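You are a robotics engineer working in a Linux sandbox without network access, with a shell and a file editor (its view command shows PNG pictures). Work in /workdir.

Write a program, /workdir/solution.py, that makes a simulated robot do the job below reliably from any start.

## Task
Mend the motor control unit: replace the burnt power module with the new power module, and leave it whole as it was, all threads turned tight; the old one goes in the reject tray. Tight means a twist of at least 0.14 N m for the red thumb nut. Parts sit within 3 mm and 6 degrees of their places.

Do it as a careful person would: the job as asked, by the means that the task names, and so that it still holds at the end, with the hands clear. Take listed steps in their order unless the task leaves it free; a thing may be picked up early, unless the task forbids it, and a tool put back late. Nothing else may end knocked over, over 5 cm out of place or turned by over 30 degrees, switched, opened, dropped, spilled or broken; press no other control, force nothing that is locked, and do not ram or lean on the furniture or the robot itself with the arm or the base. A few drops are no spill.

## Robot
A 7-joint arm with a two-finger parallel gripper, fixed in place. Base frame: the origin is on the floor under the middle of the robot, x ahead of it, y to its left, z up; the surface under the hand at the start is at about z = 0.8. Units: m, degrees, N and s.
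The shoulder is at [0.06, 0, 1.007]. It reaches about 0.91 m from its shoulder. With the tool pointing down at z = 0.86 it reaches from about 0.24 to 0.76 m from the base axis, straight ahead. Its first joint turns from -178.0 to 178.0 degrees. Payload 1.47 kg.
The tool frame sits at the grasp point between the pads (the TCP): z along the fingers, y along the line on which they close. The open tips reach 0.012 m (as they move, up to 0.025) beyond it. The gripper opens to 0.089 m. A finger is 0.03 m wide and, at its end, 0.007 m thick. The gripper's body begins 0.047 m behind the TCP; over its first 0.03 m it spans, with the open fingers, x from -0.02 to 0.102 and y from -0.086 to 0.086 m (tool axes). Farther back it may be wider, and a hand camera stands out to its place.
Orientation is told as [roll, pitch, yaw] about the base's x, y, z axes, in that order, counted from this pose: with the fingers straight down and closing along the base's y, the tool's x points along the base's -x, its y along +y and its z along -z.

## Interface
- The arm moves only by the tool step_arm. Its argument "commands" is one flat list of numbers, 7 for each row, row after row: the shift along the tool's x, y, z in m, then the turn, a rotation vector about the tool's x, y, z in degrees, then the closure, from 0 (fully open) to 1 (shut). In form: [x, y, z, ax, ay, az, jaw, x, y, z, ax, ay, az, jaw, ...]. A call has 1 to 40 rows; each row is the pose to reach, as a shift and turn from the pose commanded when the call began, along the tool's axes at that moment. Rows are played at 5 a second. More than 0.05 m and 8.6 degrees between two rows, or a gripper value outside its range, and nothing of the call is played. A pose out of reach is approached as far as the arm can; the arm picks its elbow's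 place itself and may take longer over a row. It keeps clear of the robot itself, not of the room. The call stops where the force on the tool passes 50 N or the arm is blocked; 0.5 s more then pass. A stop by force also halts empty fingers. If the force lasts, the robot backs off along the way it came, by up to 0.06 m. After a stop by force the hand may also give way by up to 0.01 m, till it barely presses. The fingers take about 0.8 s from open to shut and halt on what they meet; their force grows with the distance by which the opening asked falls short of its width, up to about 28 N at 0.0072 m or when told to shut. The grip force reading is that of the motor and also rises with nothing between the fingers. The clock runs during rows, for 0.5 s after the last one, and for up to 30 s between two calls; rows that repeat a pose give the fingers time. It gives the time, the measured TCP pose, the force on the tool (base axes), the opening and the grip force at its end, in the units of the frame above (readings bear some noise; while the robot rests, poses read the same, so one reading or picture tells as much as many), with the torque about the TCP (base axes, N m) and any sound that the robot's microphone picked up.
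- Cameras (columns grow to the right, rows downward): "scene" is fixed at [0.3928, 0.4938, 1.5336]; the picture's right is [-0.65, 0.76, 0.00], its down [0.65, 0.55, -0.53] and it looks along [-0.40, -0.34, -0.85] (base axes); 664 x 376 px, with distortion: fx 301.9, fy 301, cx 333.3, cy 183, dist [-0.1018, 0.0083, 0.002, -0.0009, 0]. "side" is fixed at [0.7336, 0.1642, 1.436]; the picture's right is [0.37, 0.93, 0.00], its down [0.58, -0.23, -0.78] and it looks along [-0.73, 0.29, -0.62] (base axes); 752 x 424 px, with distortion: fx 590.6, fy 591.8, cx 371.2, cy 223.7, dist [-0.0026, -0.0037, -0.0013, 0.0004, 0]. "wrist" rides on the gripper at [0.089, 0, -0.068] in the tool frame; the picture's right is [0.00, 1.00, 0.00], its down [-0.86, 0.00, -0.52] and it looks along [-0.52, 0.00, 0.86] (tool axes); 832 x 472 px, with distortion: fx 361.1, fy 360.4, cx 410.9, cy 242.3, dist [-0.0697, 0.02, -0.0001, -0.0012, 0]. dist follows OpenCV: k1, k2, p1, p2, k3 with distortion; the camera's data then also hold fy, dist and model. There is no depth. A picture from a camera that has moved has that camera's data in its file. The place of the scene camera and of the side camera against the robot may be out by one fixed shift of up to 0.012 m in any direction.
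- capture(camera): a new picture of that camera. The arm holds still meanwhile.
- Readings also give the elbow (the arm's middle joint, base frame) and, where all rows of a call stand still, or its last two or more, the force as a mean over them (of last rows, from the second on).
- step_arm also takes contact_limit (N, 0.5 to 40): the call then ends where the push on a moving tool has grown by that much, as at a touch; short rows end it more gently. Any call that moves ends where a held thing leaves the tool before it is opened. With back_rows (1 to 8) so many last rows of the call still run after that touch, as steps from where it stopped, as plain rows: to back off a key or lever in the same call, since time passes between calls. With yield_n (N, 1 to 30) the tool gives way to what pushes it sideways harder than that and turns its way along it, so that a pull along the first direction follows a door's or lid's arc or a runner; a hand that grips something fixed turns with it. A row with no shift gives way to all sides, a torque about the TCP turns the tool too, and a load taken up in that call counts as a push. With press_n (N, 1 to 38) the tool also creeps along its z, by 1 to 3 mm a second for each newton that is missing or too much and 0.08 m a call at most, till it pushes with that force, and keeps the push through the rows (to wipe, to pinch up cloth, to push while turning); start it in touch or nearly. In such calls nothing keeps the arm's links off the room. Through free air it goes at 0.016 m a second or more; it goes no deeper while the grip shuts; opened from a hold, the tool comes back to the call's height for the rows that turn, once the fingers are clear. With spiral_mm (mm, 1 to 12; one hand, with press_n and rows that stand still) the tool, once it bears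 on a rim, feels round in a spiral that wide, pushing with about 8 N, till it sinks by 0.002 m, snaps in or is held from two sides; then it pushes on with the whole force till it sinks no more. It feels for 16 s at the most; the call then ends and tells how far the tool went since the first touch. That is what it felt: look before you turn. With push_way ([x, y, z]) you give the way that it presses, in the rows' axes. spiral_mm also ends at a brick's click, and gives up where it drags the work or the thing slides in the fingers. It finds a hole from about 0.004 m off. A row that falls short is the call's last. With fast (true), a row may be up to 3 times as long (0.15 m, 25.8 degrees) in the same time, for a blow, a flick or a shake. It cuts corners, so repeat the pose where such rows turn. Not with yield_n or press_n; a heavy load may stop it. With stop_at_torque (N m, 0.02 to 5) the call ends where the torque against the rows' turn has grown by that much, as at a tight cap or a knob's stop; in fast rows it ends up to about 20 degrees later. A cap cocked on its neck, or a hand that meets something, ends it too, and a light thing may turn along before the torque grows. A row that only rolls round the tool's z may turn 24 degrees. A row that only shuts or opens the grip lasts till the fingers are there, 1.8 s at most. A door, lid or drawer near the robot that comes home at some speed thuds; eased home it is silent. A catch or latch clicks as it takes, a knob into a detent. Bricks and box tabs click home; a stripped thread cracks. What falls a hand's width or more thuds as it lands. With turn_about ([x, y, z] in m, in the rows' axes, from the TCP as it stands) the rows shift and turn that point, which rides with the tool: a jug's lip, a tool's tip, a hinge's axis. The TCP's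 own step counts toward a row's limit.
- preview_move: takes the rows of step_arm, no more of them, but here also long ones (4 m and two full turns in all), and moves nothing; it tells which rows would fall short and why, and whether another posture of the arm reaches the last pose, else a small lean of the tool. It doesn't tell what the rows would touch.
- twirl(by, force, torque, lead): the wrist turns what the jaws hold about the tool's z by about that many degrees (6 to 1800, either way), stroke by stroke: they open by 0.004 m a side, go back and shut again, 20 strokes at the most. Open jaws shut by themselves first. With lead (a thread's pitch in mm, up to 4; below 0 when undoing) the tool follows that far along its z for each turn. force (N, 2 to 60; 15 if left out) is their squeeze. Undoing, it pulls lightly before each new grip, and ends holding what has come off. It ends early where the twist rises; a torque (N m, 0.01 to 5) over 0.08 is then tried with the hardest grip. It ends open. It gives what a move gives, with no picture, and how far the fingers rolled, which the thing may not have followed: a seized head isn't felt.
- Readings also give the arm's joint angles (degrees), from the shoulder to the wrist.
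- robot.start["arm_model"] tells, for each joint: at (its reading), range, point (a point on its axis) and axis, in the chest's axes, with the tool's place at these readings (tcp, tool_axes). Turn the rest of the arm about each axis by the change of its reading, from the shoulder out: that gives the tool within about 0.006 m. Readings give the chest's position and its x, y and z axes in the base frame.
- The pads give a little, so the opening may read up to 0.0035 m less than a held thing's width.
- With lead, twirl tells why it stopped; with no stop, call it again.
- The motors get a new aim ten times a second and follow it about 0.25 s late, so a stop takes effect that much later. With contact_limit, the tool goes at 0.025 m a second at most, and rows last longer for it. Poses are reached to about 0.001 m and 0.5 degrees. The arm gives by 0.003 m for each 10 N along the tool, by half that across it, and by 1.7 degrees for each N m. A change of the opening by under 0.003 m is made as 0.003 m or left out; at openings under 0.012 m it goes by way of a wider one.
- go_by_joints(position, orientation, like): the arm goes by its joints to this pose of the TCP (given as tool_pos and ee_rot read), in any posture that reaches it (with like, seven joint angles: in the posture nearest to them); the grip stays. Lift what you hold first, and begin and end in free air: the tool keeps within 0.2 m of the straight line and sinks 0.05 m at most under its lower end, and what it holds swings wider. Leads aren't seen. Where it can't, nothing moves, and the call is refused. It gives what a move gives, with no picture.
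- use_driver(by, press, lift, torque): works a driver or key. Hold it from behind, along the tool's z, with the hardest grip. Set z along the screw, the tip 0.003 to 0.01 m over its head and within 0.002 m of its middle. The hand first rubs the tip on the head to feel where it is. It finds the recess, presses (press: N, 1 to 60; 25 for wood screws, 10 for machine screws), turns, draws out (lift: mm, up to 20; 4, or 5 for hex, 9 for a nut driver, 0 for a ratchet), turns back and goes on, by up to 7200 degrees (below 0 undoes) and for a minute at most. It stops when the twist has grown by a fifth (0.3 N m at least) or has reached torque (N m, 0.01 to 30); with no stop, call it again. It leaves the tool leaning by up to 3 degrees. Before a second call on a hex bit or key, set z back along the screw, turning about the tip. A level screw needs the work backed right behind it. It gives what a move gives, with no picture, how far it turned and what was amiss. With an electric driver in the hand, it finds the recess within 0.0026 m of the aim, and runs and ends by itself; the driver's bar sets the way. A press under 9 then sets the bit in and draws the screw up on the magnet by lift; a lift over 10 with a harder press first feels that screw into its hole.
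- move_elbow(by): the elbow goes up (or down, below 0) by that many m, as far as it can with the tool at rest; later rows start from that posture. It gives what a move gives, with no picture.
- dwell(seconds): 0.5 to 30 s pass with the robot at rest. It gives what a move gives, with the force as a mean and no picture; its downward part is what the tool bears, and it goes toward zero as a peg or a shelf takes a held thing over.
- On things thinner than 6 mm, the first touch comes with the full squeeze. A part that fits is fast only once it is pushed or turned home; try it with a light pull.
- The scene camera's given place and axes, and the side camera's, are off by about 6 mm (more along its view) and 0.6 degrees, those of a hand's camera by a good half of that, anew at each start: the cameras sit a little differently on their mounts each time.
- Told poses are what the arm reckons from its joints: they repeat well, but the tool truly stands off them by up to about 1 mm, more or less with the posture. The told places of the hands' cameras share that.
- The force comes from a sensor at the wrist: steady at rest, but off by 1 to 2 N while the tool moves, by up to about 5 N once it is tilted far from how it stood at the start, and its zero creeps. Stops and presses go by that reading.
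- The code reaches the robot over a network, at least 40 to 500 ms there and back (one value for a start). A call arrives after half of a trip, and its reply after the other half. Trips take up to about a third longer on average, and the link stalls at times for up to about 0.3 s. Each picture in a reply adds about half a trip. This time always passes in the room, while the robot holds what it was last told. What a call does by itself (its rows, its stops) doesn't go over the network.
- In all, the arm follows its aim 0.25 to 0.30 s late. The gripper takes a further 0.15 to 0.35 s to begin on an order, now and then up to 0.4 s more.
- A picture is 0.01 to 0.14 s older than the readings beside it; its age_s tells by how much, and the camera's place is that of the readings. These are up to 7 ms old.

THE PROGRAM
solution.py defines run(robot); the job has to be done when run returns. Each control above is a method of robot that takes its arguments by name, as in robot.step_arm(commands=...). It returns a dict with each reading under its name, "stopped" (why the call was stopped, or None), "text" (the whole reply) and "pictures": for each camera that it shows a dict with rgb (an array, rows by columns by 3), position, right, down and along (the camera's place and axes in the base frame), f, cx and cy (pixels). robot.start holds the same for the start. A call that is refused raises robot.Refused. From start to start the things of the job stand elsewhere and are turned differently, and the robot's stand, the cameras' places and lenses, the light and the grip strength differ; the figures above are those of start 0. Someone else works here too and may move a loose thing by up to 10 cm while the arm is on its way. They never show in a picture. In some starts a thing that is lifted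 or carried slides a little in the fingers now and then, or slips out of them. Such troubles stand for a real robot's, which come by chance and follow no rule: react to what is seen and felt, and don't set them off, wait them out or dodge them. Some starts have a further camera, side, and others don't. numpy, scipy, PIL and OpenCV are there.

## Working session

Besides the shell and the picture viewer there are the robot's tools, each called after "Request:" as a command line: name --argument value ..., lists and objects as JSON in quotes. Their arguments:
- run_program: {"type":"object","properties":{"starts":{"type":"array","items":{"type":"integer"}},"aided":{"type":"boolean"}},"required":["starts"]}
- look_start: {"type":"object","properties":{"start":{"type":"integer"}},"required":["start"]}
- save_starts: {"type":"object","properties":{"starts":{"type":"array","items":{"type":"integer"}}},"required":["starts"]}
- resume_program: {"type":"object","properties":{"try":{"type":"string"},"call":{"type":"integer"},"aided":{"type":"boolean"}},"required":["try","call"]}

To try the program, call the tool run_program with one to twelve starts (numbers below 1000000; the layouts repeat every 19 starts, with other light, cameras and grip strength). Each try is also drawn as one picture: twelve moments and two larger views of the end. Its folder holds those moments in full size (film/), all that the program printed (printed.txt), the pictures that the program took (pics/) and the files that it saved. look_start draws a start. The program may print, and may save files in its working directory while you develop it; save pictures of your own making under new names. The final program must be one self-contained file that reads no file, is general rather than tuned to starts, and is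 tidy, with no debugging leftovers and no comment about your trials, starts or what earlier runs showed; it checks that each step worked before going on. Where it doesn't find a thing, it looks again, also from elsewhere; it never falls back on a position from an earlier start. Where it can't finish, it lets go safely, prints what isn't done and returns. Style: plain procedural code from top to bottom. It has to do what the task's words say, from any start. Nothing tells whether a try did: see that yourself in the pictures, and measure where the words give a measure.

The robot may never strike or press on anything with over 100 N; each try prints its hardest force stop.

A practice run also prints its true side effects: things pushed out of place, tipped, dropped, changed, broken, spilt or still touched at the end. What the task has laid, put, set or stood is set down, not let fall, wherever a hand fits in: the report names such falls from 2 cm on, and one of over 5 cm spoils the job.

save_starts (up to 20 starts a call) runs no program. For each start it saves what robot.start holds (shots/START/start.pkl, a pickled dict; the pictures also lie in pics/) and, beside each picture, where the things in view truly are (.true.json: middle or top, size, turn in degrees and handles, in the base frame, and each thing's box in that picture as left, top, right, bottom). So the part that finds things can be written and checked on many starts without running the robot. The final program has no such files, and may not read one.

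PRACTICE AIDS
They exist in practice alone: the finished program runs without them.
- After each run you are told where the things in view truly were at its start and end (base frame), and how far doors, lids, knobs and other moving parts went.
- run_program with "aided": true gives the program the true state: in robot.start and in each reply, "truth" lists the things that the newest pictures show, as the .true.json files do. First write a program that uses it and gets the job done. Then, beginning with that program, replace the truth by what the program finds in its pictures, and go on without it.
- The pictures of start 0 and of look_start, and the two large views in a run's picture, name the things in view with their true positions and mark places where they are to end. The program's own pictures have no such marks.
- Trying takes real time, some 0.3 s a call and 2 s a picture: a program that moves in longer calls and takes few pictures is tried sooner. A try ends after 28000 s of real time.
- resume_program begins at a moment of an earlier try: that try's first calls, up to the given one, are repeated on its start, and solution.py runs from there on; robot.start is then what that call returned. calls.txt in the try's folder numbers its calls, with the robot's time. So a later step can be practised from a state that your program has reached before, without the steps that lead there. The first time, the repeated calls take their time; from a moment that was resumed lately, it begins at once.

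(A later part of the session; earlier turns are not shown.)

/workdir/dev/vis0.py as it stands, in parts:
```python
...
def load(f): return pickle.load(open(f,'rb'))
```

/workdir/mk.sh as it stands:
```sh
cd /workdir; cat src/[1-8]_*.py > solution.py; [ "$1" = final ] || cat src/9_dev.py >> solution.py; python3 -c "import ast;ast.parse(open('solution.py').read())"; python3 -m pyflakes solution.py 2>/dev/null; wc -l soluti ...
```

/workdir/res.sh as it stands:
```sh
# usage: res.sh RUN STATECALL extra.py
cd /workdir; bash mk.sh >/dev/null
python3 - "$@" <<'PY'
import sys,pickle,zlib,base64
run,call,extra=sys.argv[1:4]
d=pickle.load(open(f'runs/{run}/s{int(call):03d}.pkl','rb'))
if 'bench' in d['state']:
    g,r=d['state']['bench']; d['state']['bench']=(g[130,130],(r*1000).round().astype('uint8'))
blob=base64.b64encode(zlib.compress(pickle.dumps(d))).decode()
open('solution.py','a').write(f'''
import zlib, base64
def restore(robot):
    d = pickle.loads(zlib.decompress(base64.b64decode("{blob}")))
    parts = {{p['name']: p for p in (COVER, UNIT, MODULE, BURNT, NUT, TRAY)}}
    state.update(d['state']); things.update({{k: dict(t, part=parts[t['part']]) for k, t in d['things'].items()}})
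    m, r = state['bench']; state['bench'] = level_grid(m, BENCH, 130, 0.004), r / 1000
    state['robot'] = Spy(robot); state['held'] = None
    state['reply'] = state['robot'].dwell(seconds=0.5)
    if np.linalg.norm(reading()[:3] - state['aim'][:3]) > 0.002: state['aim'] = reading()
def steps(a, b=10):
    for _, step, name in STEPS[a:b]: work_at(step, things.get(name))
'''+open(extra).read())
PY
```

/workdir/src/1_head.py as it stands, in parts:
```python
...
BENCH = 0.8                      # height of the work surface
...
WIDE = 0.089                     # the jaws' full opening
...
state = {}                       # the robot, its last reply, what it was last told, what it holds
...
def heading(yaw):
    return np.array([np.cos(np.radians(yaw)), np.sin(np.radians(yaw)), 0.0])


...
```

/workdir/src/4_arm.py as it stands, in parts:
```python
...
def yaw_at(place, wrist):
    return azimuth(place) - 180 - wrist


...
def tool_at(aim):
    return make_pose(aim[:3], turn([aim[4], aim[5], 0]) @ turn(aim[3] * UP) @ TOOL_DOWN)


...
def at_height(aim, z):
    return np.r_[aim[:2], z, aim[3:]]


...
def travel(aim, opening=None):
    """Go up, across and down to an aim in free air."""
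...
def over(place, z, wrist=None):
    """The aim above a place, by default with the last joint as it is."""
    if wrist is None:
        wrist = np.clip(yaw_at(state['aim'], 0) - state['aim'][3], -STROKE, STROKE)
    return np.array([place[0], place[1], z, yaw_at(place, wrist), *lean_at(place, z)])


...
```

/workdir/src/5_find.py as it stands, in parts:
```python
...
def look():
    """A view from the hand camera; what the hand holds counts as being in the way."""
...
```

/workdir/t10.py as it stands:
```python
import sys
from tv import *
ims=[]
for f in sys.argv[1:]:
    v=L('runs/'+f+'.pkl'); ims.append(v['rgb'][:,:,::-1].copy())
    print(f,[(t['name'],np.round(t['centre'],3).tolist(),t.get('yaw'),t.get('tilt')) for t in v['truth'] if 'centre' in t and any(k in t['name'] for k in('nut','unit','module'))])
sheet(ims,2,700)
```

```bash
cd /workdir; sed -n '/^\[200\]/,/^\[216\]/p' runs/026_start7/log.txt | cut -c1-190; echo; sed -n '/^\[149\]/,/^\[154\]/p' runs/026_start22/log.txt | cut -c1-190; echo; sed -n '/^\[192\]/,/^\[205\]/p' runs/026_start35/log.txt | cut -c1-190; python3 t10.py 026_start7/p203 026_start7/p211 026_start7/p213 026_start7/p215 | cut -c1-400
```

```text
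[200] lift<plug_in_new_module 345.6 (569.2 250.3 848.9) r -0.1 -0.1 -175.6 F -0.8 0.0 0.0 Tz -0.01 w 0.0221 j7 26.4
[201] lift<plug_in_new_module 347.4 (569.5 250.4 915.7) r -0.1 -0.2 -175.6 F -0.8 0.1 -0.1 Tz 0.0 w 0.0221 j7 25.4
[202] travel<plug_in_new_module 351.7 (301.1 332.1 915.9) r -0.1 0.2 -50.4 F -0.7 0.0 0.1 Tz 0.0 w 0.0221 j7 -80.1
[203] PIC plug_in_new_module<logged
  * slide 2.8 (-4.7 0.1 39.5) [0.96, 0.96, 0.0] (303.8 328.4 876.4) y39.0 t0.2 ERR(-0.1 -0.6 0.6) y-0 tt4
  * free_spot new module (466.8 297.2 800.0)
[204] rise<travel 352.8 (301.0 332.1 918.2) r -0.2 0.2 -50.5 F -0.8 0.1 -0.2 Tz 0.0 w 0.0221 j7 -80.1
[205] travel<carry_over 354.8 (463.5 301.2 918.7) r 0.0 0.0 -50.5 F -0.8 0.2 0.1 Tz 0.0 w 0.0221 j7 -89.5
[206] touch_down<put_aside 357.2 (463.3 300.9 870.4) r -0.1 0.0 -50.5 F -0.9 0.1 0.3 Tz 0.0 w 0.0 j7 -88.0 stopped in row 6: the held thing left the tool
[207] rise<note_slip 358.1 (462.7 300.6 904.6) r 0.0 0.0 -50.4 F -0.9 0.0 0.6 Tz 0.0 w 0.0 j7 -89.2
  * note_slip EVENT
== STEP plug_in_new_module at call 207
[208] travel<view_from_above 359.8 (309.6 333.2 910.7) r 0.1 0.1 -34.2 F -0.8 0.0 0.3 Tz 0.01 w 0.0888 j7 -96.3
[209] PIC view_from_above<locate
  * recognise unit sc0.85 [0.97] (310.3 333.0 800.0) y39.0 t0.0 ERR(0.3 -0.0 -0.5) y-1 tt0
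[210] travel<view_from_above 362.3 (466.6 296.7 904.0) r -0.1 0.2 -51.0 F -0.8 0.1 0.2 Tz 0.01 w 0.0888 j7 -89.4
[211] PIC view_from_above<locate
  * recognise new module sc0.14 [0.0] None
[212] travel<locate 366.1 (466.2 296.9 1020.1) r -0.1 0.2 -143.8 F -0.8 0.1 0.2 Tz 0.01 w 0.0888 j7 1.0
[213] PIC locate<take_hold
  * guesses new module ['(438.2 378.0 800.0)']
[214] travel<view_from_above 370.0 (437.4 378.0 905.1) r 0.1 0.1 -135.0 F -0.8 0.0 0.2 Tz 0.01 w 0.0888 j7 5.1
[215] PIC view_from_above<locate
  * recognise new module sc0.52 [0.32] None
[216] travel<locate 374.2 (466.5 296.8 1020.1) r -0.3 -0.1 116.2 F -0.9 0.1 0.4 Tz 0.01 w 0.0888 j7 100.5

[149] comes_free<take_off_cover 279.7 (391.2 345.4 881.7) r -0.1 -0.1 -142.3 F 0.7 0.3 -0.6 Tz -0.03 w 0.0128 j7 13.0
  * comes_free True
[150] lift<take_off_cover 281.5 (391.7 345.3 893.5) r -0.1 -0.1 -142.3 F 0.4 0.5 -0.5 Tz -0.01 w 0.0128 j7 12.3
[151] lift<take_off_cover 283.3 (391.0 345.3 931.1) r -0.1 -0.1 -142.3 F 0.4 0.5 0.3 Tz -0.01 w 0.0 j7 10.6 stopped in row 4: the held thing left the tool
  * note_slip EVENT
== STEP take_off_cover at call 151
[152] travel<view_from_above 284.9 (391.7 344.8 937.2) r -0.1 -0.1 -142.3 F 0.4 0.5 0.3 Tz -0.01 w 0.0888 j7 10.2
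[153] PIC view_from_above<locate
  * recognise cover sc0.91 [1.0, 0.86, 0.86] (391.5 344.4 826.0) y38.0 t0.0 ERR(-0.5 0.4 0.0) y0 tt0
[154] travel<take_hold 287.0 (391.0 344.6 912.6) r 0.0 0.0 -141.9 F 0.5 0.5 0.4 Tz -0.01 w 0.0304 j7 10.9

[192] set_jaws<take_hold 334.9 (501.3 305.2 836.1) r 0.2 0.1 112.5 F -0.4 0.2 0.0 Tz 0.01 w 0.0221 g 27.9 j7 105.8
[193] PIC note_hold<take_hold
  * note_hold new module (-5.0 0.0 37.0) [1.0] (499.3 309.7 799.1) y-157.4 t0.2 ERR(-0.7 0.8 -0.7) y-0 tt0
[194] lift<plug_in_new_module 336.8 (501.9 305.2 849.0) r 0.2 0.1 112.5 F -0.4 0.0 -0.2 Tz 0.0 w 0.0221 j7 105.6
[195] lift<plug_in_new_module 337.4 (502.1 305.4 851.8) r 0.1 0.1 112.5 F -0.3 0.0 -0.1 Tz 0.0 w 0.0 j7 105.5 stopped in row 1: the held thing left the tool
[196] rise<note_slip 338.5 (502.1 305.1 904.6) r 0.2 0.1 112.5 F -0.4 0.1 -0.7 Tz 0.0 w 0.0 j7 104.7
  * note_slip EVENT
== STEP plug_in_new_module at call 196
[197] travel<view_from_above 340.3 (346.1 413.3 911.3) r 0.0 0.1 132.9 F -0.4 -0.2 -0.1 Tz 0.01 w 0.0888 j7 105.6
[198] PIC view_from_above<locate
  * recognise unit sc0.82 [0.99] (346.8 413.8 800.0) y-16.2 t0.0 ERR(-0.2 -0.2 -0.5) y-0 tt0
[199] travel<view_from_above 342.8 (500.4 309.6 904.9) r 0.2 0.1 113.1 F -0.6 0.0 -0.2 Tz 0.0 w 0.0888 j7 104.6
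[200] PIC view_from_above<locate
  * recognise new module sc0.35 [0.43] None
[201] travel<locate 346.9 (500.0 310.1 1020.4) r -0.1 0.3 -144.9 F -0.6 -0.1 -0.2 Tz 0.0 w 0.0888 j7 3.2
[202] PIC locate<take_hold
  * guesses new module ['(511.7 277.5 800.0)']
[203] travel<view_from_above 350.4 (511.2 277.1 905.5) r 0.0 0.0 -148.2 F -0.3 -0.2 -0.3 Tz 0.0 w 0.0888 j7 3.9
[204] PIC view_from_above<locate
  * recognise new module sc0.90 [0.99] (512.4 278.0 800.0) y-160.5 t0.0 ERR(-0.6 -0.0 0.2) y1 tt0
[205] travel<take_hold 354.2 (514.3 273.3 905.4) r -0.1 -0.1 109.6 F -0.2 0.0 0.2 Tz 0.0 w 0.036 j7 102.8
026_start7/p203 [('motor control unit', [0.31, 0.333, 0.83], 40.0, 0), ('control unit cover', [0.143, 0.413, 0.821], 65.0, 0), ('power module', [0.304, 0.329, 0.888], 39.0, 4), ('red thumb nut', [0.403, 0.257, 0.806], -103.0, 0), ('red thumb nut', [0.411, 0.425, 0.806], 46.0, 0), ('burnt power module', [0.408, 0.524, 0.814], 42.0, 0)]
026_start7/p211 [('motor control unit', [0.31, 0.333, 0.83], 40.0, 0), ('control unit cover', [0.143, 0.413, 0.821], 65.0, 0), ('power module', [0.441, 0.376, 0.815], 7.0, 118), ('red thumb nut', [0.403, 0.257, 0.806], -103.0, 0), ('red thumb nut', [0.411, 0.425, 0.806], 46.0, 0)]
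026_start7/p213 [('motor control unit', [0.31, 0.333, 0.83], 40.0, 0), ('control unit cover', [0.143, 0.413, 0.821], 65.0, 0), ('power module', [0.441, 0.376, 0.815], 7.0, 118), ('red thumb nut', [0.403, 0.257, 0.806], -103.0, 0), ('red thumb nut', [0.411, 0.425, 0.806], 46.0, 0), ('burnt power module', [0.408, 0.524, 0.814], 42.0, 0)]
026_start7/p215 [('motor control unit', [0.31, 0.333, 0.83], 40.0, 0), ('control unit cover', [0.143, 0.413, 0.821], 65.0, 0), ('power module', [0.441, 0.376, 0.815], 7.0, 118), ('red thumb nut', [0.403, 0.257, 0.806], -103.0, 0), ('red thumb nut', [0.411, 0.425, 0.806], 46.0, 0), ('burnt power module', [0.408, 0.524, 0.814], 42.0, 0)]
```

View /workdir/v/a.jpg

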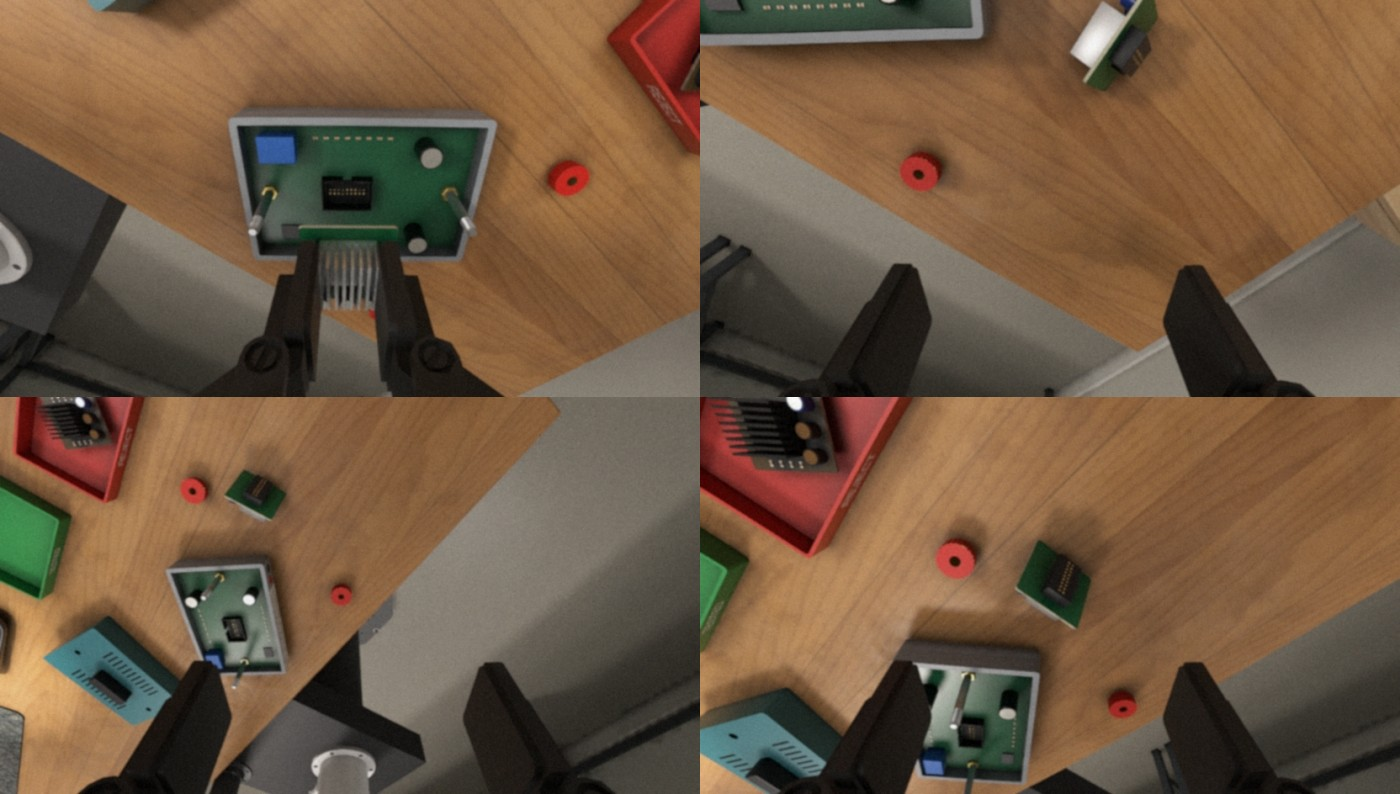

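```bash
cd /workdir && cp -r src src_026 && cat > x/views.py <<'EOF'
def run(robot):
    restore(robot)
    print([(j['range']) for j in robot.start['arm_model']['joints']] if 'arm_model' in robot.start else list(robot.start))
    p = np.array([0.438, 0.378, 0.8])
    for wrist in (-110, 0, 110):
        travel(over(p, BENCH + 0.11, wrist), WIDE); look()
    for wrist in (-45, 45, 135):
        travel(over(p, BENCH + 0.07, wrist), WIDE); look()
    for place in ([0.55, 0.25], [0.05, 0.45], [0.3, 0.5], [0.4,0.22]):
      travel(over(place, BENCH + 0.15, 0), 0.05)
      for wrist in (-90, -45, 0, 45, 90):
        yaw = yaw_at(place, wrist)
        aim = np.array([*place, BENCH + 0.028, yaw, *70 * heading(yaw + 90)[:2]])
        rows = []
        for a in (at_height(aim, BENCH + 0.11), aim):
            st = np.linalg.inv(tool_at(state['aim'])) @ tool_at(a)
            rows += [*st[:3, 3], *Rotation.from_matrix(st[:3, :3]).as_rotvec(degrees=True), 0.5]
        print(place, wrist, np.round(tool_at(aim)[2, :3], 2), robot.preview_move(commands=[float(v) for v in rows])['text'][:200].replace('\n', ' '))
EOF
bash res.sh 026_start7 207 x/views.py; python3 -c "
import pickle;s=pickle.load(open('shots/0/start.pkl','rb'));m=s['arm_model'];print([j['range'] for j in (m['joints'] if 'joints' in m else list(m.values())[0])])"
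```

```text
Traceback (most recent call last):
  File "<string>", line 2, in <module>
    import pickle;s=pickle.load(open('shots/0/start.pkl','rb'));m=s['arm_model'];print([j['range'] for j in (m['joints'] if 'joints' in m else list(m.values())[0])])
                                                                                        ~^^^^^^^^^
TypeError: 'float' object is not subscriptable
```

Request:
resume_program --try "026_start7" --call 207 --aided true

```text
start 7: the program crashed; ended at 359 s after 1 calls; force stops 0; side effects: none; picture: runs/027_start7/film.png
truly, at the start (base frame, m): motor control unit middle [0.311, 0.333, 0.83], turned 40.0 degrees; control unit cover middle [0.311, 0.333, 0.847], turned 40.0 degrees; power module middle [0.565, 0.25, 0.812], turned -85.0 degrees; red thumb nut middle [0.269, 0.298, 0.858], turned 40.0 degrees; red thumb nut middle [0.354, 0.368, 0.858], turned 40.0 degrees; reject tray top [0.409, 0.525, 0.802], turned 3.0 degrees; reject tray middle [0.409, 0.525, 0.808], turned 3.0 degrees; tested parts tray middle [0.26, 0.555, 0.808], turned 0.0 degrees; flux pen middle [0.321, 0.625, 0.806], turned -90.0 degrees
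truly, at the end (base frame, m): motor control unit middle [0.31, 0.333, 0.83], turned 40.0 degrees; control unit cover middle [0.143, 0.413, 0.821], turned 65.0 degrees; power module middle [0.441, 0.376, 0.815], turned 7.0 degrees; red thumb nut middle [0.403, 0.257, 0.806], turned -103.0 degrees; red thumb nut middle [0.411, 0.425, 0.806], turned 46.0 degrees; burnt power module middle [0.408, 0.524, 0.814], turned 42.0 degrees; reject tray top [0.409, 0.525, 0.802], turned 3.0 degrees; reject tray middle [0.409, 0.525, 0.808], turned 3.0 degrees; tested parts tray middle [0.26, 0.555, 0.808], turned 0.0 degrees; flux pen middle [0.321, 0.625, 0.806], turned -90.0 degrees; iron cord middle [0.572, 0.65, 0.808]; soldering iron middle [0.49, 0.723, 0.838], turned 0.0 degrees; parts scale tare button middle [0.127, 0.563, 0.819], slid to -0.0 (shut 0.0, open 0.002); iron stand middle [0.49, 0.733, 0.824], turned 0.0 degrees; soldering tile middle [0.32, 0.71, 0.803], turned 0.0 degrees; load switch board middle [0.32, 0.714, 0.808], turned 0.0 degrees
truly, parts that move: parts scale tare button slides from 0 (shut) to 2 (open) mm: -0 at the start, -0 to -0 on the way, -0 at the end; solder reel turns from 0 (shut) to 360 (open) degrees: -0 at the start, -0 to -0 on the way, -0 at the end
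Traceback (most recent call last):
  File "solution.py", line 1404, in run
    print([(j['range']) for j in robot.start['arm_model']['joints']] if 'arm_model' in robot.start else list(robot.start))
                                 ~~~~~~~~~~~~~~~~~~~~~~~~^^^^^^^^^^
KeyError: 'joints'
```

```bash
cd /workdir && ls && cat mk.sh res.sh && wc -l src/*.py && cat src/1_head.py src/2_shapes.py src/3_vision.py
```

```text
colstat.py
dev
ev.py
lg.sh
mk.sh
mont.py
pics
res.sh
runs
shots
show.py
solution.py
src
src_018
src_026
start0
summ.py
t.py
t10.py
t11.py
t12.py
t2.py
t3.py
t4.py
t5.py
t6.py
t7.py
t8.py
t9.py
tv.py
v
x
zoom.py
cd /workdir; cat src/[1-8]_*.py > solution.py; [ "$1" = final ] || cat src/9_dev.py >> solution.py; python3 -c "import ast;ast.parse(open('solution.py').read())"; python3 -m pyflakes solution.py 2>/dev/null; wc -l solution.py
# usage: res.sh RUN STATECALL extra.py
cd /workdir; bash mk.sh >/dev/null
python3 - "$@" <<'PY'
import sys,pickle,zlib,base64
run,call,extra=sys.argv[1:4]
d=pickle.load(open(f'runs/{run}/s{int(call):03d}.pkl','rb'))
if 'bench' in d['state']:
    g,r=d['state']['bench']; d['state']['bench']=(g[130,130],(r*1000).round().astype('uint8'))
blob=base64.b64encode(zlib.compress(pickle.dumps(d))).decode()
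open('solution.py','a').write(f'''
import zlib, base64
def restore(robot):
    d = pickle.loads(zlib.decompress(base64.b64decode("{blob}")))
    parts = {{p['name']: p for p in (COVER, UNIT, MODULE, BURNT, NUT, TRAY)}}
    state.update(d['state']); things.update({{k: dict(t, part=parts[t['part']]) for k, t in d['things'].items()}})
    m, r = state['bench']; state['bench'] = level_grid(m, BENCH, 130, 0.004), r / 1000
    state['robot'] = Spy(robot); state['held'] = None
    state['reply'] = state['robot'].dwell(seconds=0.5)
    if np.linalg.norm(reading()[:3] - state['aim'][:3]) > 0.002: state['aim'] = reading()
def steps(a, b=10):
    for _, step, name in STEPS[a:b]: work_at(step, things.get(name))
'''+open(extra).read())
PY
   79 src/1_head.py
  100 src/2_shapes.py
  225 src/3_vision.py
  182 src/4_arm.py
  179 src/5_find.py
  163 src/6_hand.py
  382 src/7_job.py
   79 src/9_dev.py
 1389 total
"""Swap the burnt power module of the motor control unit for the new one and close the unit again."""
import cv2
import numpy as np
from scipy.optimize import least_squares
from scipy.spatial.transform import Rotation

MM = 0.001
BENCH = 0.8                      # height of the work surface
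CLEAR = BENCH + 0.079            # what is carried at this height passes over the closed unit
WIDE = 0.089                     # the jaws' full opening
STROKE = 120                     # how far the last joint turns to either side
TIGHT = 0.14                     # N m
SHOULDER = np.array([0.06, 0.0, 1.007])
TOOL_DOWN = np.diag([-1.0, 1.0, -1.0])
UP = np.array([0.0, 0.0, 1.0])

state = {}                       # the robot, its last reply, what it was last told, what it holds
things = {}                      # by name: each thing's part, its pose and, while it is held, its pose in the hand


class Unfinished(Exception):
    """The job cannot go on."""


class Slipped(Exception):
    """The held thing has left the fingers."""


class Stuck(Exception):
    """The held thing does not come along."""


# ---------------------------------------------------------------- geometry
# A pose is a 4 x 4 matrix. Angles are in degrees.

def wrap(angle, period=360):
    return (angle + period / 2) % period - period / 2


def heading(yaw):
    return np.array([np.cos(np.radians(yaw)), np.sin(np.radians(yaw)), 0.0])


def turn(vector):
    return Rotation.from_rotvec(vector, degrees=True).as_matrix()


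def make_pose(position, axes=np.eye(3)):
    pose = np.eye(4)
    pose[:3, :3], pose[:3, 3] = axes, position
    return pose


def upright(place, z, yaw):
    return make_pose([place[0], place[1], z], turn(yaw * UP))


def nudged(pose, change):
    """The pose shifted along and turned about its own axes."""
    return pose @ make_pose(change[:3], turn(change[3:6]))


def apply(pose, points):
    return np.asarray(points) @ pose[:3, :3].T + pose[:3, 3]


def yaw_of(pose):
    return np.degrees(np.arctan2(pose[1, 0], pose[0, 0]))


def tilt_of(pose):
    return np.degrees(np.arccos(np.clip(pose[2, 2], -1, 1)))


def gap(a, b):
    """Level distance between two points."""
    return np.hypot(a[0] - b[0], a[1] - b[1])


# ---------------------------------------------------------------- the parts
# Colours are (log red/green, log green/blue, log brightness), which hardly change with the light.
# A shape is a stack of coloured prisms, to find a part, and a set of edges, to measure it.
# Sizes are given in mm, from the middle of the part's underside.

WEIGHTS = np.float32([1.0, 0.7, 0.25])
RED, TEAL, DARK_TEAL = (1.1, 0.08, 4.5), (-0.5, -0.07, 4.8), (-0.5, 0.0, 4.0)
GREEN, BLUE, BROWN = (-0.6, 0.3, 4.4), (-0.4, -0.7, 4.4), (0.15, 0.2, 4.3)
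GREY, DARK_GREY, BLACK = (0.0, 0.0, 5.1), (0.05, 0.05, 4.5), (0.0, 0.0, 3.5)
REDDER, GREENER, DARKER, AS_SEEN = (1.0, 0, 0), (-1.0, 0, 0), (0, 0, -0.7), (0, 0, 0)
REDDISH, TEALISH = ((0.6, -0.4, 0), (3, 0.45, 9)), ((-2, -0.3, 0), (-0.12, 0.15, 9))
GREENISH, DARKISH = ((-2, 0.08, 0), (-0.12, 1.5, 9)), ((-0.3, -0.3, 0), (0.55, 0.6, 4.3))
WOODEN = ((0.08, 0.14, 3.5), (0.55, 0.7, 9))


def box(x0, x1, y0, y1):
    return np.array([[x0, y0], [x1, y0], [x1, y1], [x0, y1]], float)


def disc(x, y, radius, corners=32):
    angles = np.arange(corners) * 2 * np.pi / corners
    return np.c_[x + radius * np.cos(angles), y + radius * np.sin(angles)]


def edges(outline, z, contrast, facing=0, margin=0.0, spacing=2.0):
    """Rows of point, direction, facing and the colour contrast of inside over outside.

    With facing 1 a point counts only where the wall on it faces the camera, with -1 only where it doesn't.
    """
    rows = []
    for a, b in zip(outline, np.roll(outline, -1, axis=0)):
        length = np.linalg.norm(b - a)
        way = (b - a) / length
        count = max(1, round((length - 2 * margin) / spacing))
        for k in range(count):
            point = a + way * (length / 2 + (k - (count - 1) / 2) * spacing)
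            rows.append([*point * MM, z * MM, *way, 0, facing * way[1], -facing * way[0], 0, *contrast])
    return np.array(rows)


def shape(name, prisms, rims, plane, period, tint=None, blockers=(), **more):
    """plane is the height of the face that shows most, period the turn after which the part looks the same."""
    outline = prisms[0][0] * MM
    return dict(name=name, prisms=prisms, edges=np.vstack(rims), plane=plane * MM, period=period, tint=tint,
                outline=outline, radius=np.linalg.norm(outline, axis=1).max(), top=max(p[2] for p in prisms) * MM,
                blockers=[np.array(b).reshape(3, 2) * MM for b in blockers], **more)


def grasp(point, turns, width, opening, play):
    """Where the TCP goes, the turns of the hand that suit, the jaws' widths, and how the part can slide in them."""
    return dict(point=np.array(point) * MM, turns=turns, width=width * MM, opening=opening * MM,
                play=np.array(play) * [MM, MM, MM, 1, 1, 1])


def module_shape(name, board, sink, cap_side, cap_top, contrast, tint):
    plate = box(-19, 19, -21, 21)
    prisms = [(plate, 7.4, 9, board, board)]
    prisms += [(disc(x, -15.5, 3.15), 9, 17.5, cap_top, cap_side) for x in (-11, 0, 11)]
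    prisms += [(box(-11.25, 11.25, -9, 15), 9, 24.5, sink, sink)]
    return shape(name, prisms, [edges(plate, 9, contrast, margin=2, spacing=1.5)], 9, 360, tint,
                 [(-12.5, 12.5, -10, 16, 9.5, 25), (-15, 15, -19.5, -11.5, 9.5, 18.5)],
                 **grasp((0, 5.5, 36.5), (90, -90), 22, 36, (0.3, 0, 3, 0, 0, 0.3)))


CASE = box(-70, 70, -48, 48)
SLOTS = [box(x - 1.2, x + 1.2, y - 8.75, y + 8.75) for x in range(-35, 36, 7) for y in (-30, 30)]
COVER = shape('cover',
              [(CASE, 0, 26, TEAL, DARK_TEAL)] + [(slot, 26, 26, BLACK, BLACK) for slot in SLOTS]
              + [(box(-24, 24, -6, 6), 26, 42, BLACK, BLACK)],
              [edges(slot, 26, DARKER, margin=1, spacing=5) for slot in SLOTS]
              + [edges(CASE, 26, GREENER, -1, margin=8, spacing=4)], 26, 180, TEALISH,
              [(-25, 25, -7, 7, 27, 43)], **grasp((0, 0, 51.5), (0, 180), 12.8, 30, (2, 1, 3, 1.5, 1.5, 1.5)))
UNIT = shape('unit',
             [(CASE, 0, 26, GREY, DARK_GREY), (box(-66, 66, -44, 44), 26, 26, GREEN, GREEN),
              (box(-56, -36, 23, 38), 26, 26, BLUE, BLUE)]
             + [(disc(36, y, 6), 26, 32, GREY, BLACK) for y in (-30, 30)]
             + [(disc(x, 0, 3), 26, 59, GREY, GREY) for x in (-55, 55)],
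             [edges(CASE, 26, (0, -1.2, 0.4), margin=6, spacing=3),
              edges(box(-65.8, 65.8, -43.8, 43.8), 26, DARKER, margin=3, spacing=3)], 26, 360, GREENISH)
MODULE = module_shape('new module', GREEN, GREY, BLUE, GREY, GREENER, GREENISH)
BURNT = module_shape('burnt module', BROWN, BLACK, BLACK, BROWN, AS_SEEN, DARKISH)
NUT = shape('nut',
            [(disc(0, 0, 11), 3, 12, RED, RED), (disc(0, 0, 3), 12, 12, BROWN, BROWN)],
            [edges(disc(0, 0, 10.8, 48), 3, REDDER, 1), edges(disc(0, 0, 10.8, 48), 12, REDDER, -1),
             edges(disc(0, 0, 3.1, 24), 12, (-0.6, 0, -0.4))], 12, 0, REDDISH,
            **grasp((0, 0, 28), range(0, 360, 15), 21.7, 28.5, (0.5, 0.5, 3, 0, 0, 0)))
STUD = shape('stud', [(disc(0, 0, 3), 0, 7, GREY, GREY)],
             [edges(disc(0, 0, 2.9, 24), 6.3, (1.0, 0, 0.2), -1)], 7, 0)
TRAY = shape('reject tray', [(box(-55, 55, -38, 38), 0, 16, RED, RED)],
             [edges(box(-55, 55, -38, 38), z, REDDER, side, margin=5, spacing=4) for z, side in ((0, 1), (16, -1))],
             8, 180, REDDISH)

STUD_X, STUD_TOP = 0.055, 0.059  # on the unit
SOCKET = np.array([-0.008, 0, 0.0155])
PITCH = 0.001
RESTS = {('cover', 'unit'): 0.026, ('nut', 'cover'): 0.026, ('nut', 'reject tray'): 0.002}
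for kind in ('new module', 'burnt module'):
    RESTS.update({(kind, 'unit'): SOCKET[2], (kind, 'cover'): 0.026, (kind, 'reject tray'): 0.002})


# ---------------------------------------------------------------- pictures

def colours_of(rgb):
    logs = np.log(rgb + 8)
    return np.dstack([logs[..., 0] - logs[..., 1], logs[..., 1] - logs[..., 2], logs.mean(axis=2)])


def camera_of(picture):
    axes = Rotation.from_matrix(np.c_[picture['right'], picture['down'], picture['along']]).as_matrix()
    return make_pose(picture['position'], axes)


def make_view(picture, opening=None):
    """A picture with its camera's pose and, for the hand camera, the tool's pose and the fingers in its way."""
    image = cv2.GaussianBlur(picture['rgb'].astype(np.float32), (0, 0), 0.8)
    view = dict(image=image, told=camera_of(picture), fingers=[], load=[],
                focal=np.array([picture['f'], picture.get('fy', picture['f'])]),
                centre=np.array([picture['cx'], picture['cy']]), dist=picture.get('dist', [0] * 5))
    view['camera'] = view['told']
    if opening is not None:
        view['tool'] = view['told'] @ np.linalg.inv(state['mount'])
        view['camera'] = nudged(view['told'], state['correction'])
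        half, tip = opening / 2, np.interp(opening, [0.035, 0.065, 0.089], [0.0255, 0.022, 0.014])
        for side in (-1, 1):
            for inner, outer, front in ((0, 0.009, tip), (0.002, 0.016, tip - 0.017), (-0.002, 0.05, tip - 0.042)):
                span = sorted([side * (half + inner), side * (half + outer)])
                view['fingers'].append(np.array([[-0.016, 0.016], span, [-0.08, front]]))
    return view


def project(view, points, camera=None):
    local = apply(np.linalg.inv(view['camera'] if camera is None else camera), points)
    depth = np.maximum(local[..., 2], 1e-3)
    x, y = np.clip(local[..., 0] / depth, -1.6, 1.6), np.clip(local[..., 1] / depth, -1.6, 1.6)
    k1, k2, p1, p2, k3 = view['dist']
    r2 = x * x + y * y
    gain = 1 + r2 * (k1 + r2 * (k2 + r2 * k3))
    return np.stack([x * gain + 2 * p1 * x * y + p2 * (r2 + 2 * x * x),
                     y * gain + p1 * (r2 + 2 * y * y) + 2 * p2 * x * y], -1) * view['focal'] + view['centre']


def blocked(points, eye, boxes):
    """Which points have one of the boxes between them and the eye."""
    hidden = np.zeros(points.shape[:-1], bool)
    for bounds in boxes:
        low, high = [(bounds[:, k] - points) / (eye - points + 1e-12) for k in (0, 1)]
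        enter, leave = np.minimum(low, high).max(-1), np.maximum(low, high).min(-1)
        hidden |= (enter < leave) & (leave > 0) & (enter < 1)
    return hidden


def in_sight(view, points):
    pixels = project(view, points)
    rows, columns = view['image'].shape[:2]
    seen = ((pixels > 3) & (pixels < [columns - 4, rows - 4])).all(-1)
    if view['fingers']:
        to_tool = np.linalg.inv(view['tool'])
        seen &= ~blocked(apply(to_tool, points), apply(to_tool, view['camera'][:3, 3]), view['fingers'] + view['load'])
    return seen


def sample(view, pixels):
    pixels = pixels.astype(np.float32)
    return cv2.remap(view['image'], pixels[..., 0], pixels[..., 1], cv2.INTER_LINEAR, borderMode=cv2.BORDER_REPLICATE)


def level_grid(middle, z, cells, cell):
    steps = np.arange(-cells, cells + 1) * cell
    xs, ys = np.meshgrid(middle[0] + steps, middle[1] + steps)
    return np.dstack([xs, ys, np.full_like(xs, z)])


def from_above(view, grid):
    """The picture's colours on a level grid, and which cells it shows."""
    return colours_of(sample(view, project(view, grid))), in_sight(view, grid)


def draw(part, pose, eye, cells, cell, ground):
    """The part as the eye sees it, cast onto its own main plane."""
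    image = np.full((4 * cells + 2, 4 * cells + 2, 3), ground, np.float32)
    plane = pose[2, 3] + part['plane']

    def cast(outline, z):
        points = apply(pose, np.c_[outline, np.full(len(outline), z)] * MM)
        points = eye + (points - eye) * (plane - eye[2]) / (points[:, 2:] - eye[2])
        return np.round((((points[:, :2] - pose[:2, 3]) / cell + cells) * 2 + 0.5) * 16).astype(np.int32)

    for outline, bottom, top, top_colour, side_colour in part['prisms']:
        lid = cast(outline, top)
        if top > bottom:
            cv2.fillConvexPoly(image, cv2.convexHull(np.vstack([lid, cast(outline, bottom)])), side_colour, shift=4)
        cv2.fillConvexPoly(image, lid, top_colour, shift=4)
    return cv2.resize(image, (2 * cells + 1, 2 * cells + 1), interpolation=cv2.INTER_AREA)


def match(view, part, near, z, reach, yaws=None):
    """Best likeness (up to 1) and rough pose of the part standing at height z within reach of a place."""
    cell = part['radius'] / 36 if part['radius'] < 0.06 else 1.3 * MM
    cells = round((part['radius'] + 0.004) / cell)
    slack = int(np.ceil(reach / cell))
    grid = level_grid(near, z + part['plane'], cells + slack, cell)
    image, seen = from_above(view, grid)
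    if seen.mean() < 0.2:
        return 0.0, upright(near, z, 0)
    around = seen & (np.linalg.norm(grid[..., :2] - near[:2], axis=2) > part['radius'])
    ground = image[~seen] = np.median(image[around if around.any() else seen], axis=0)
    image = cv2.GaussianBlur(image * WEIGHTS, (0, 0), 0.7)

    def attempt(yaw):
        template = draw(part, upright(near, z, yaw), view['camera'][:3, 3], cells, cell, ground)
        scores = cv2.matchTemplate(image, cv2.GaussianBlur(template * WEIGHTS, (0, 0), 0.7), cv2.TM_CCOEFF_NORMED)
        _, score, _, (column, row) = cv2.minMaxLoc(scores)
        return score, yaw, column, row

    if yaws is None:
        yaws = np.arange(0, max(part['period'], 1), 6)
    best = max(map(attempt, yaws))
    if part['period']:
        best = max(map(attempt, best[1] + np.arange(-4.5, 5, 1.5)))
    score, yaw, column, row = best
    return score, upright(grid[row + cells, column + cells], z, yaw)


def steepest_drop(profiles, steps, reach):
    """Where each profile falls fastest, near its middle by preference, and by how much."""
    drop, steps = profiles[:, :-4] - profiles[:, 4:], steps[3:-3]
    peaks = (drop[:, 1:-1] >= drop[:, :-2]) & (drop[:, 1:-1] > drop[:, 2:]) & (drop[:, 1:-1] > 0)
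    best = np.argmax(peaks * drop[:, 1:-1] * np.exp(-0.5 * (steps / reach) ** 2), axis=1)
    index = np.arange(len(profiles))
    before, peak, after = [drop[index, best + k] for k in range(3)]
    shift = steps[best] + 0.25 * (before - after) / np.minimum(before - 2 * peak + after, -1e-6)
    return shift * peaks[index, best], peak * peaks[index, best]


def find_edges(view, part, pose, reach):
    """Where the part's edges truly lie, within reach (pixels) of where the pose puts them.

    Gives the part's points, their pixels, the edge normals and the number of points in sight.
    """
    table = part['edges']
    eye = apply(np.linalg.inv(pose), view['camera'][:3, 3])
    table = table[(np.sum((eye - table[:, :3]) * table[:, 6:9], axis=1) >= 0)
                  & ~blocked(table[:, :3], eye, part['blockers']) & in_sight(view, apply(pose, table[:, :3]))]
    if len(table) == 0:
        return np.zeros((0, 3)), np.zeros((0, 2)), np.zeros((0, 2)), 0
    pixels = project(view, apply(pose, table[:, :3]))
    along = project(view, apply(pose, table[:, :3] + 1e-4 * table[:, 3:6])) - pixels
    along /= np.linalg.norm(along, axis=1, keepdims=True) + 1e-9
    outward = along[:, ::-1] * [-1, 1]

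    def across(middles, steps):
        line = middles[:, None] + steps[:, None] * outward[:, None]
        return sum(sample(view, line + k * along[:, None]) for k in (-1, 0, 1)) / 3

    steps = np.arange(-reach - 2, reach + 2.1, 0.5)
    profile = colours_of(across(pixels, steps))
    usual = np.median(profile[:, :3] - profile[:, -3:], axis=(0, 1)) * WEIGHTS
    contrast = np.where(table[:, 9:].any(axis=1, keepdims=True), table[:, 9:],
                        usual * WEIGHTS / (np.linalg.norm(usual) + 1e-6))
    shift, drop = steepest_drop(np.einsum('nsc,nc->ns', profile, contrast), steps, reach)
    pixels += shift[:, None] * outward
    # Log colours pull an edge toward its darker side, so its exact place is taken from the plain ones.
    steps = np.arange(-3.5, 3.6, 0.5)
    profile = across(pixels, steps)
    shift, _ = steepest_drop(np.einsum('nsc,nc->ns', profile, profile[:, 3] - profile[:, -4]), steps, 2)
    pixels += shift[:, None] * outward
    return table[drop > 0.08, :3], pixels[drop > 0.08], outward[drop > 0.08], len(table)


def misses(view, found, pose, camera=None):
    points, pixels, normals, _ = found
    return np.sum((project(view, apply(pose, points), camera) - pixels) * normals, axis=1)


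def fit(views, part, pose, spread, reaches=(5, 3, 2)):
    """Fit the part's edges to the pictures. spread is the doubt in each shift (m) and turn (degrees).

    Gives the pose and the share of the edge points in sight that lie on an edge of the picture.
    """
    spread = np.array(spread, float)
    free = np.flatnonzero(spread)
    values, share = np.zeros(len(free)), 0.0

    def moved(scaled):
        change = np.zeros(6)
        change[free] = scaled * spread[free]
        return nudged(pose, change)

    def errors(scaled):
        return np.concatenate([misses(v, f, moved(scaled)) for v, f in zip(views, found)] + [0.5 * scaled])

    for reach in reaches:
        found = [find_edges(view, part, moved(values), reach) for view in views]
        if sum(len(f[0]) for f in found) < 6:
            return pose, 0.0
        result = least_squares(errors, values, loss='cauchy', f_scale=reach / 4, max_nfev=15)
        values = result.x
        share = np.sum(np.abs(result.fun[:-len(free)]) < 1.2) / sum(f[3] for f in found)
    return moved(values), share


def standing(part, doubt=0.004):
    """The spread of a part that stands flat at a known height."""
    return [doubt, doubt, 0, 0, 0, 3 if part['period'] else 0]


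def calibrate(views, poses):
    """Find how the hand camera truly sits on its mount, from several views of the cover."""
    found = [find_edges(view, COVER, pose, 2) for view, pose in zip(views, poses)]
    first = upright(poses[0][:3, 3], BENCH + 0.026, yaw_of(poses[0]))
    spread = np.array([0.004] * 3 + [0.4] * 3 + [0.01, 0.01, 2])

    def unpack(scaled):
        values = scaled * spread
        return values[:6], nudged(first, [values[6], values[7], 0, 0, 0, values[8]])

    def errors(scaled):
        correction, cover = unpack(scaled)
        return np.concatenate([misses(v, f, cover, nudged(v['told'], correction)) for v, f in zip(views, found)]
                              + [3 * scaled])

    result = least_squares(errors, np.zeros(9), loss='soft_l1', f_scale=2)
    return (*unpack(result.x), np.median(np.abs(result.fun)))
```

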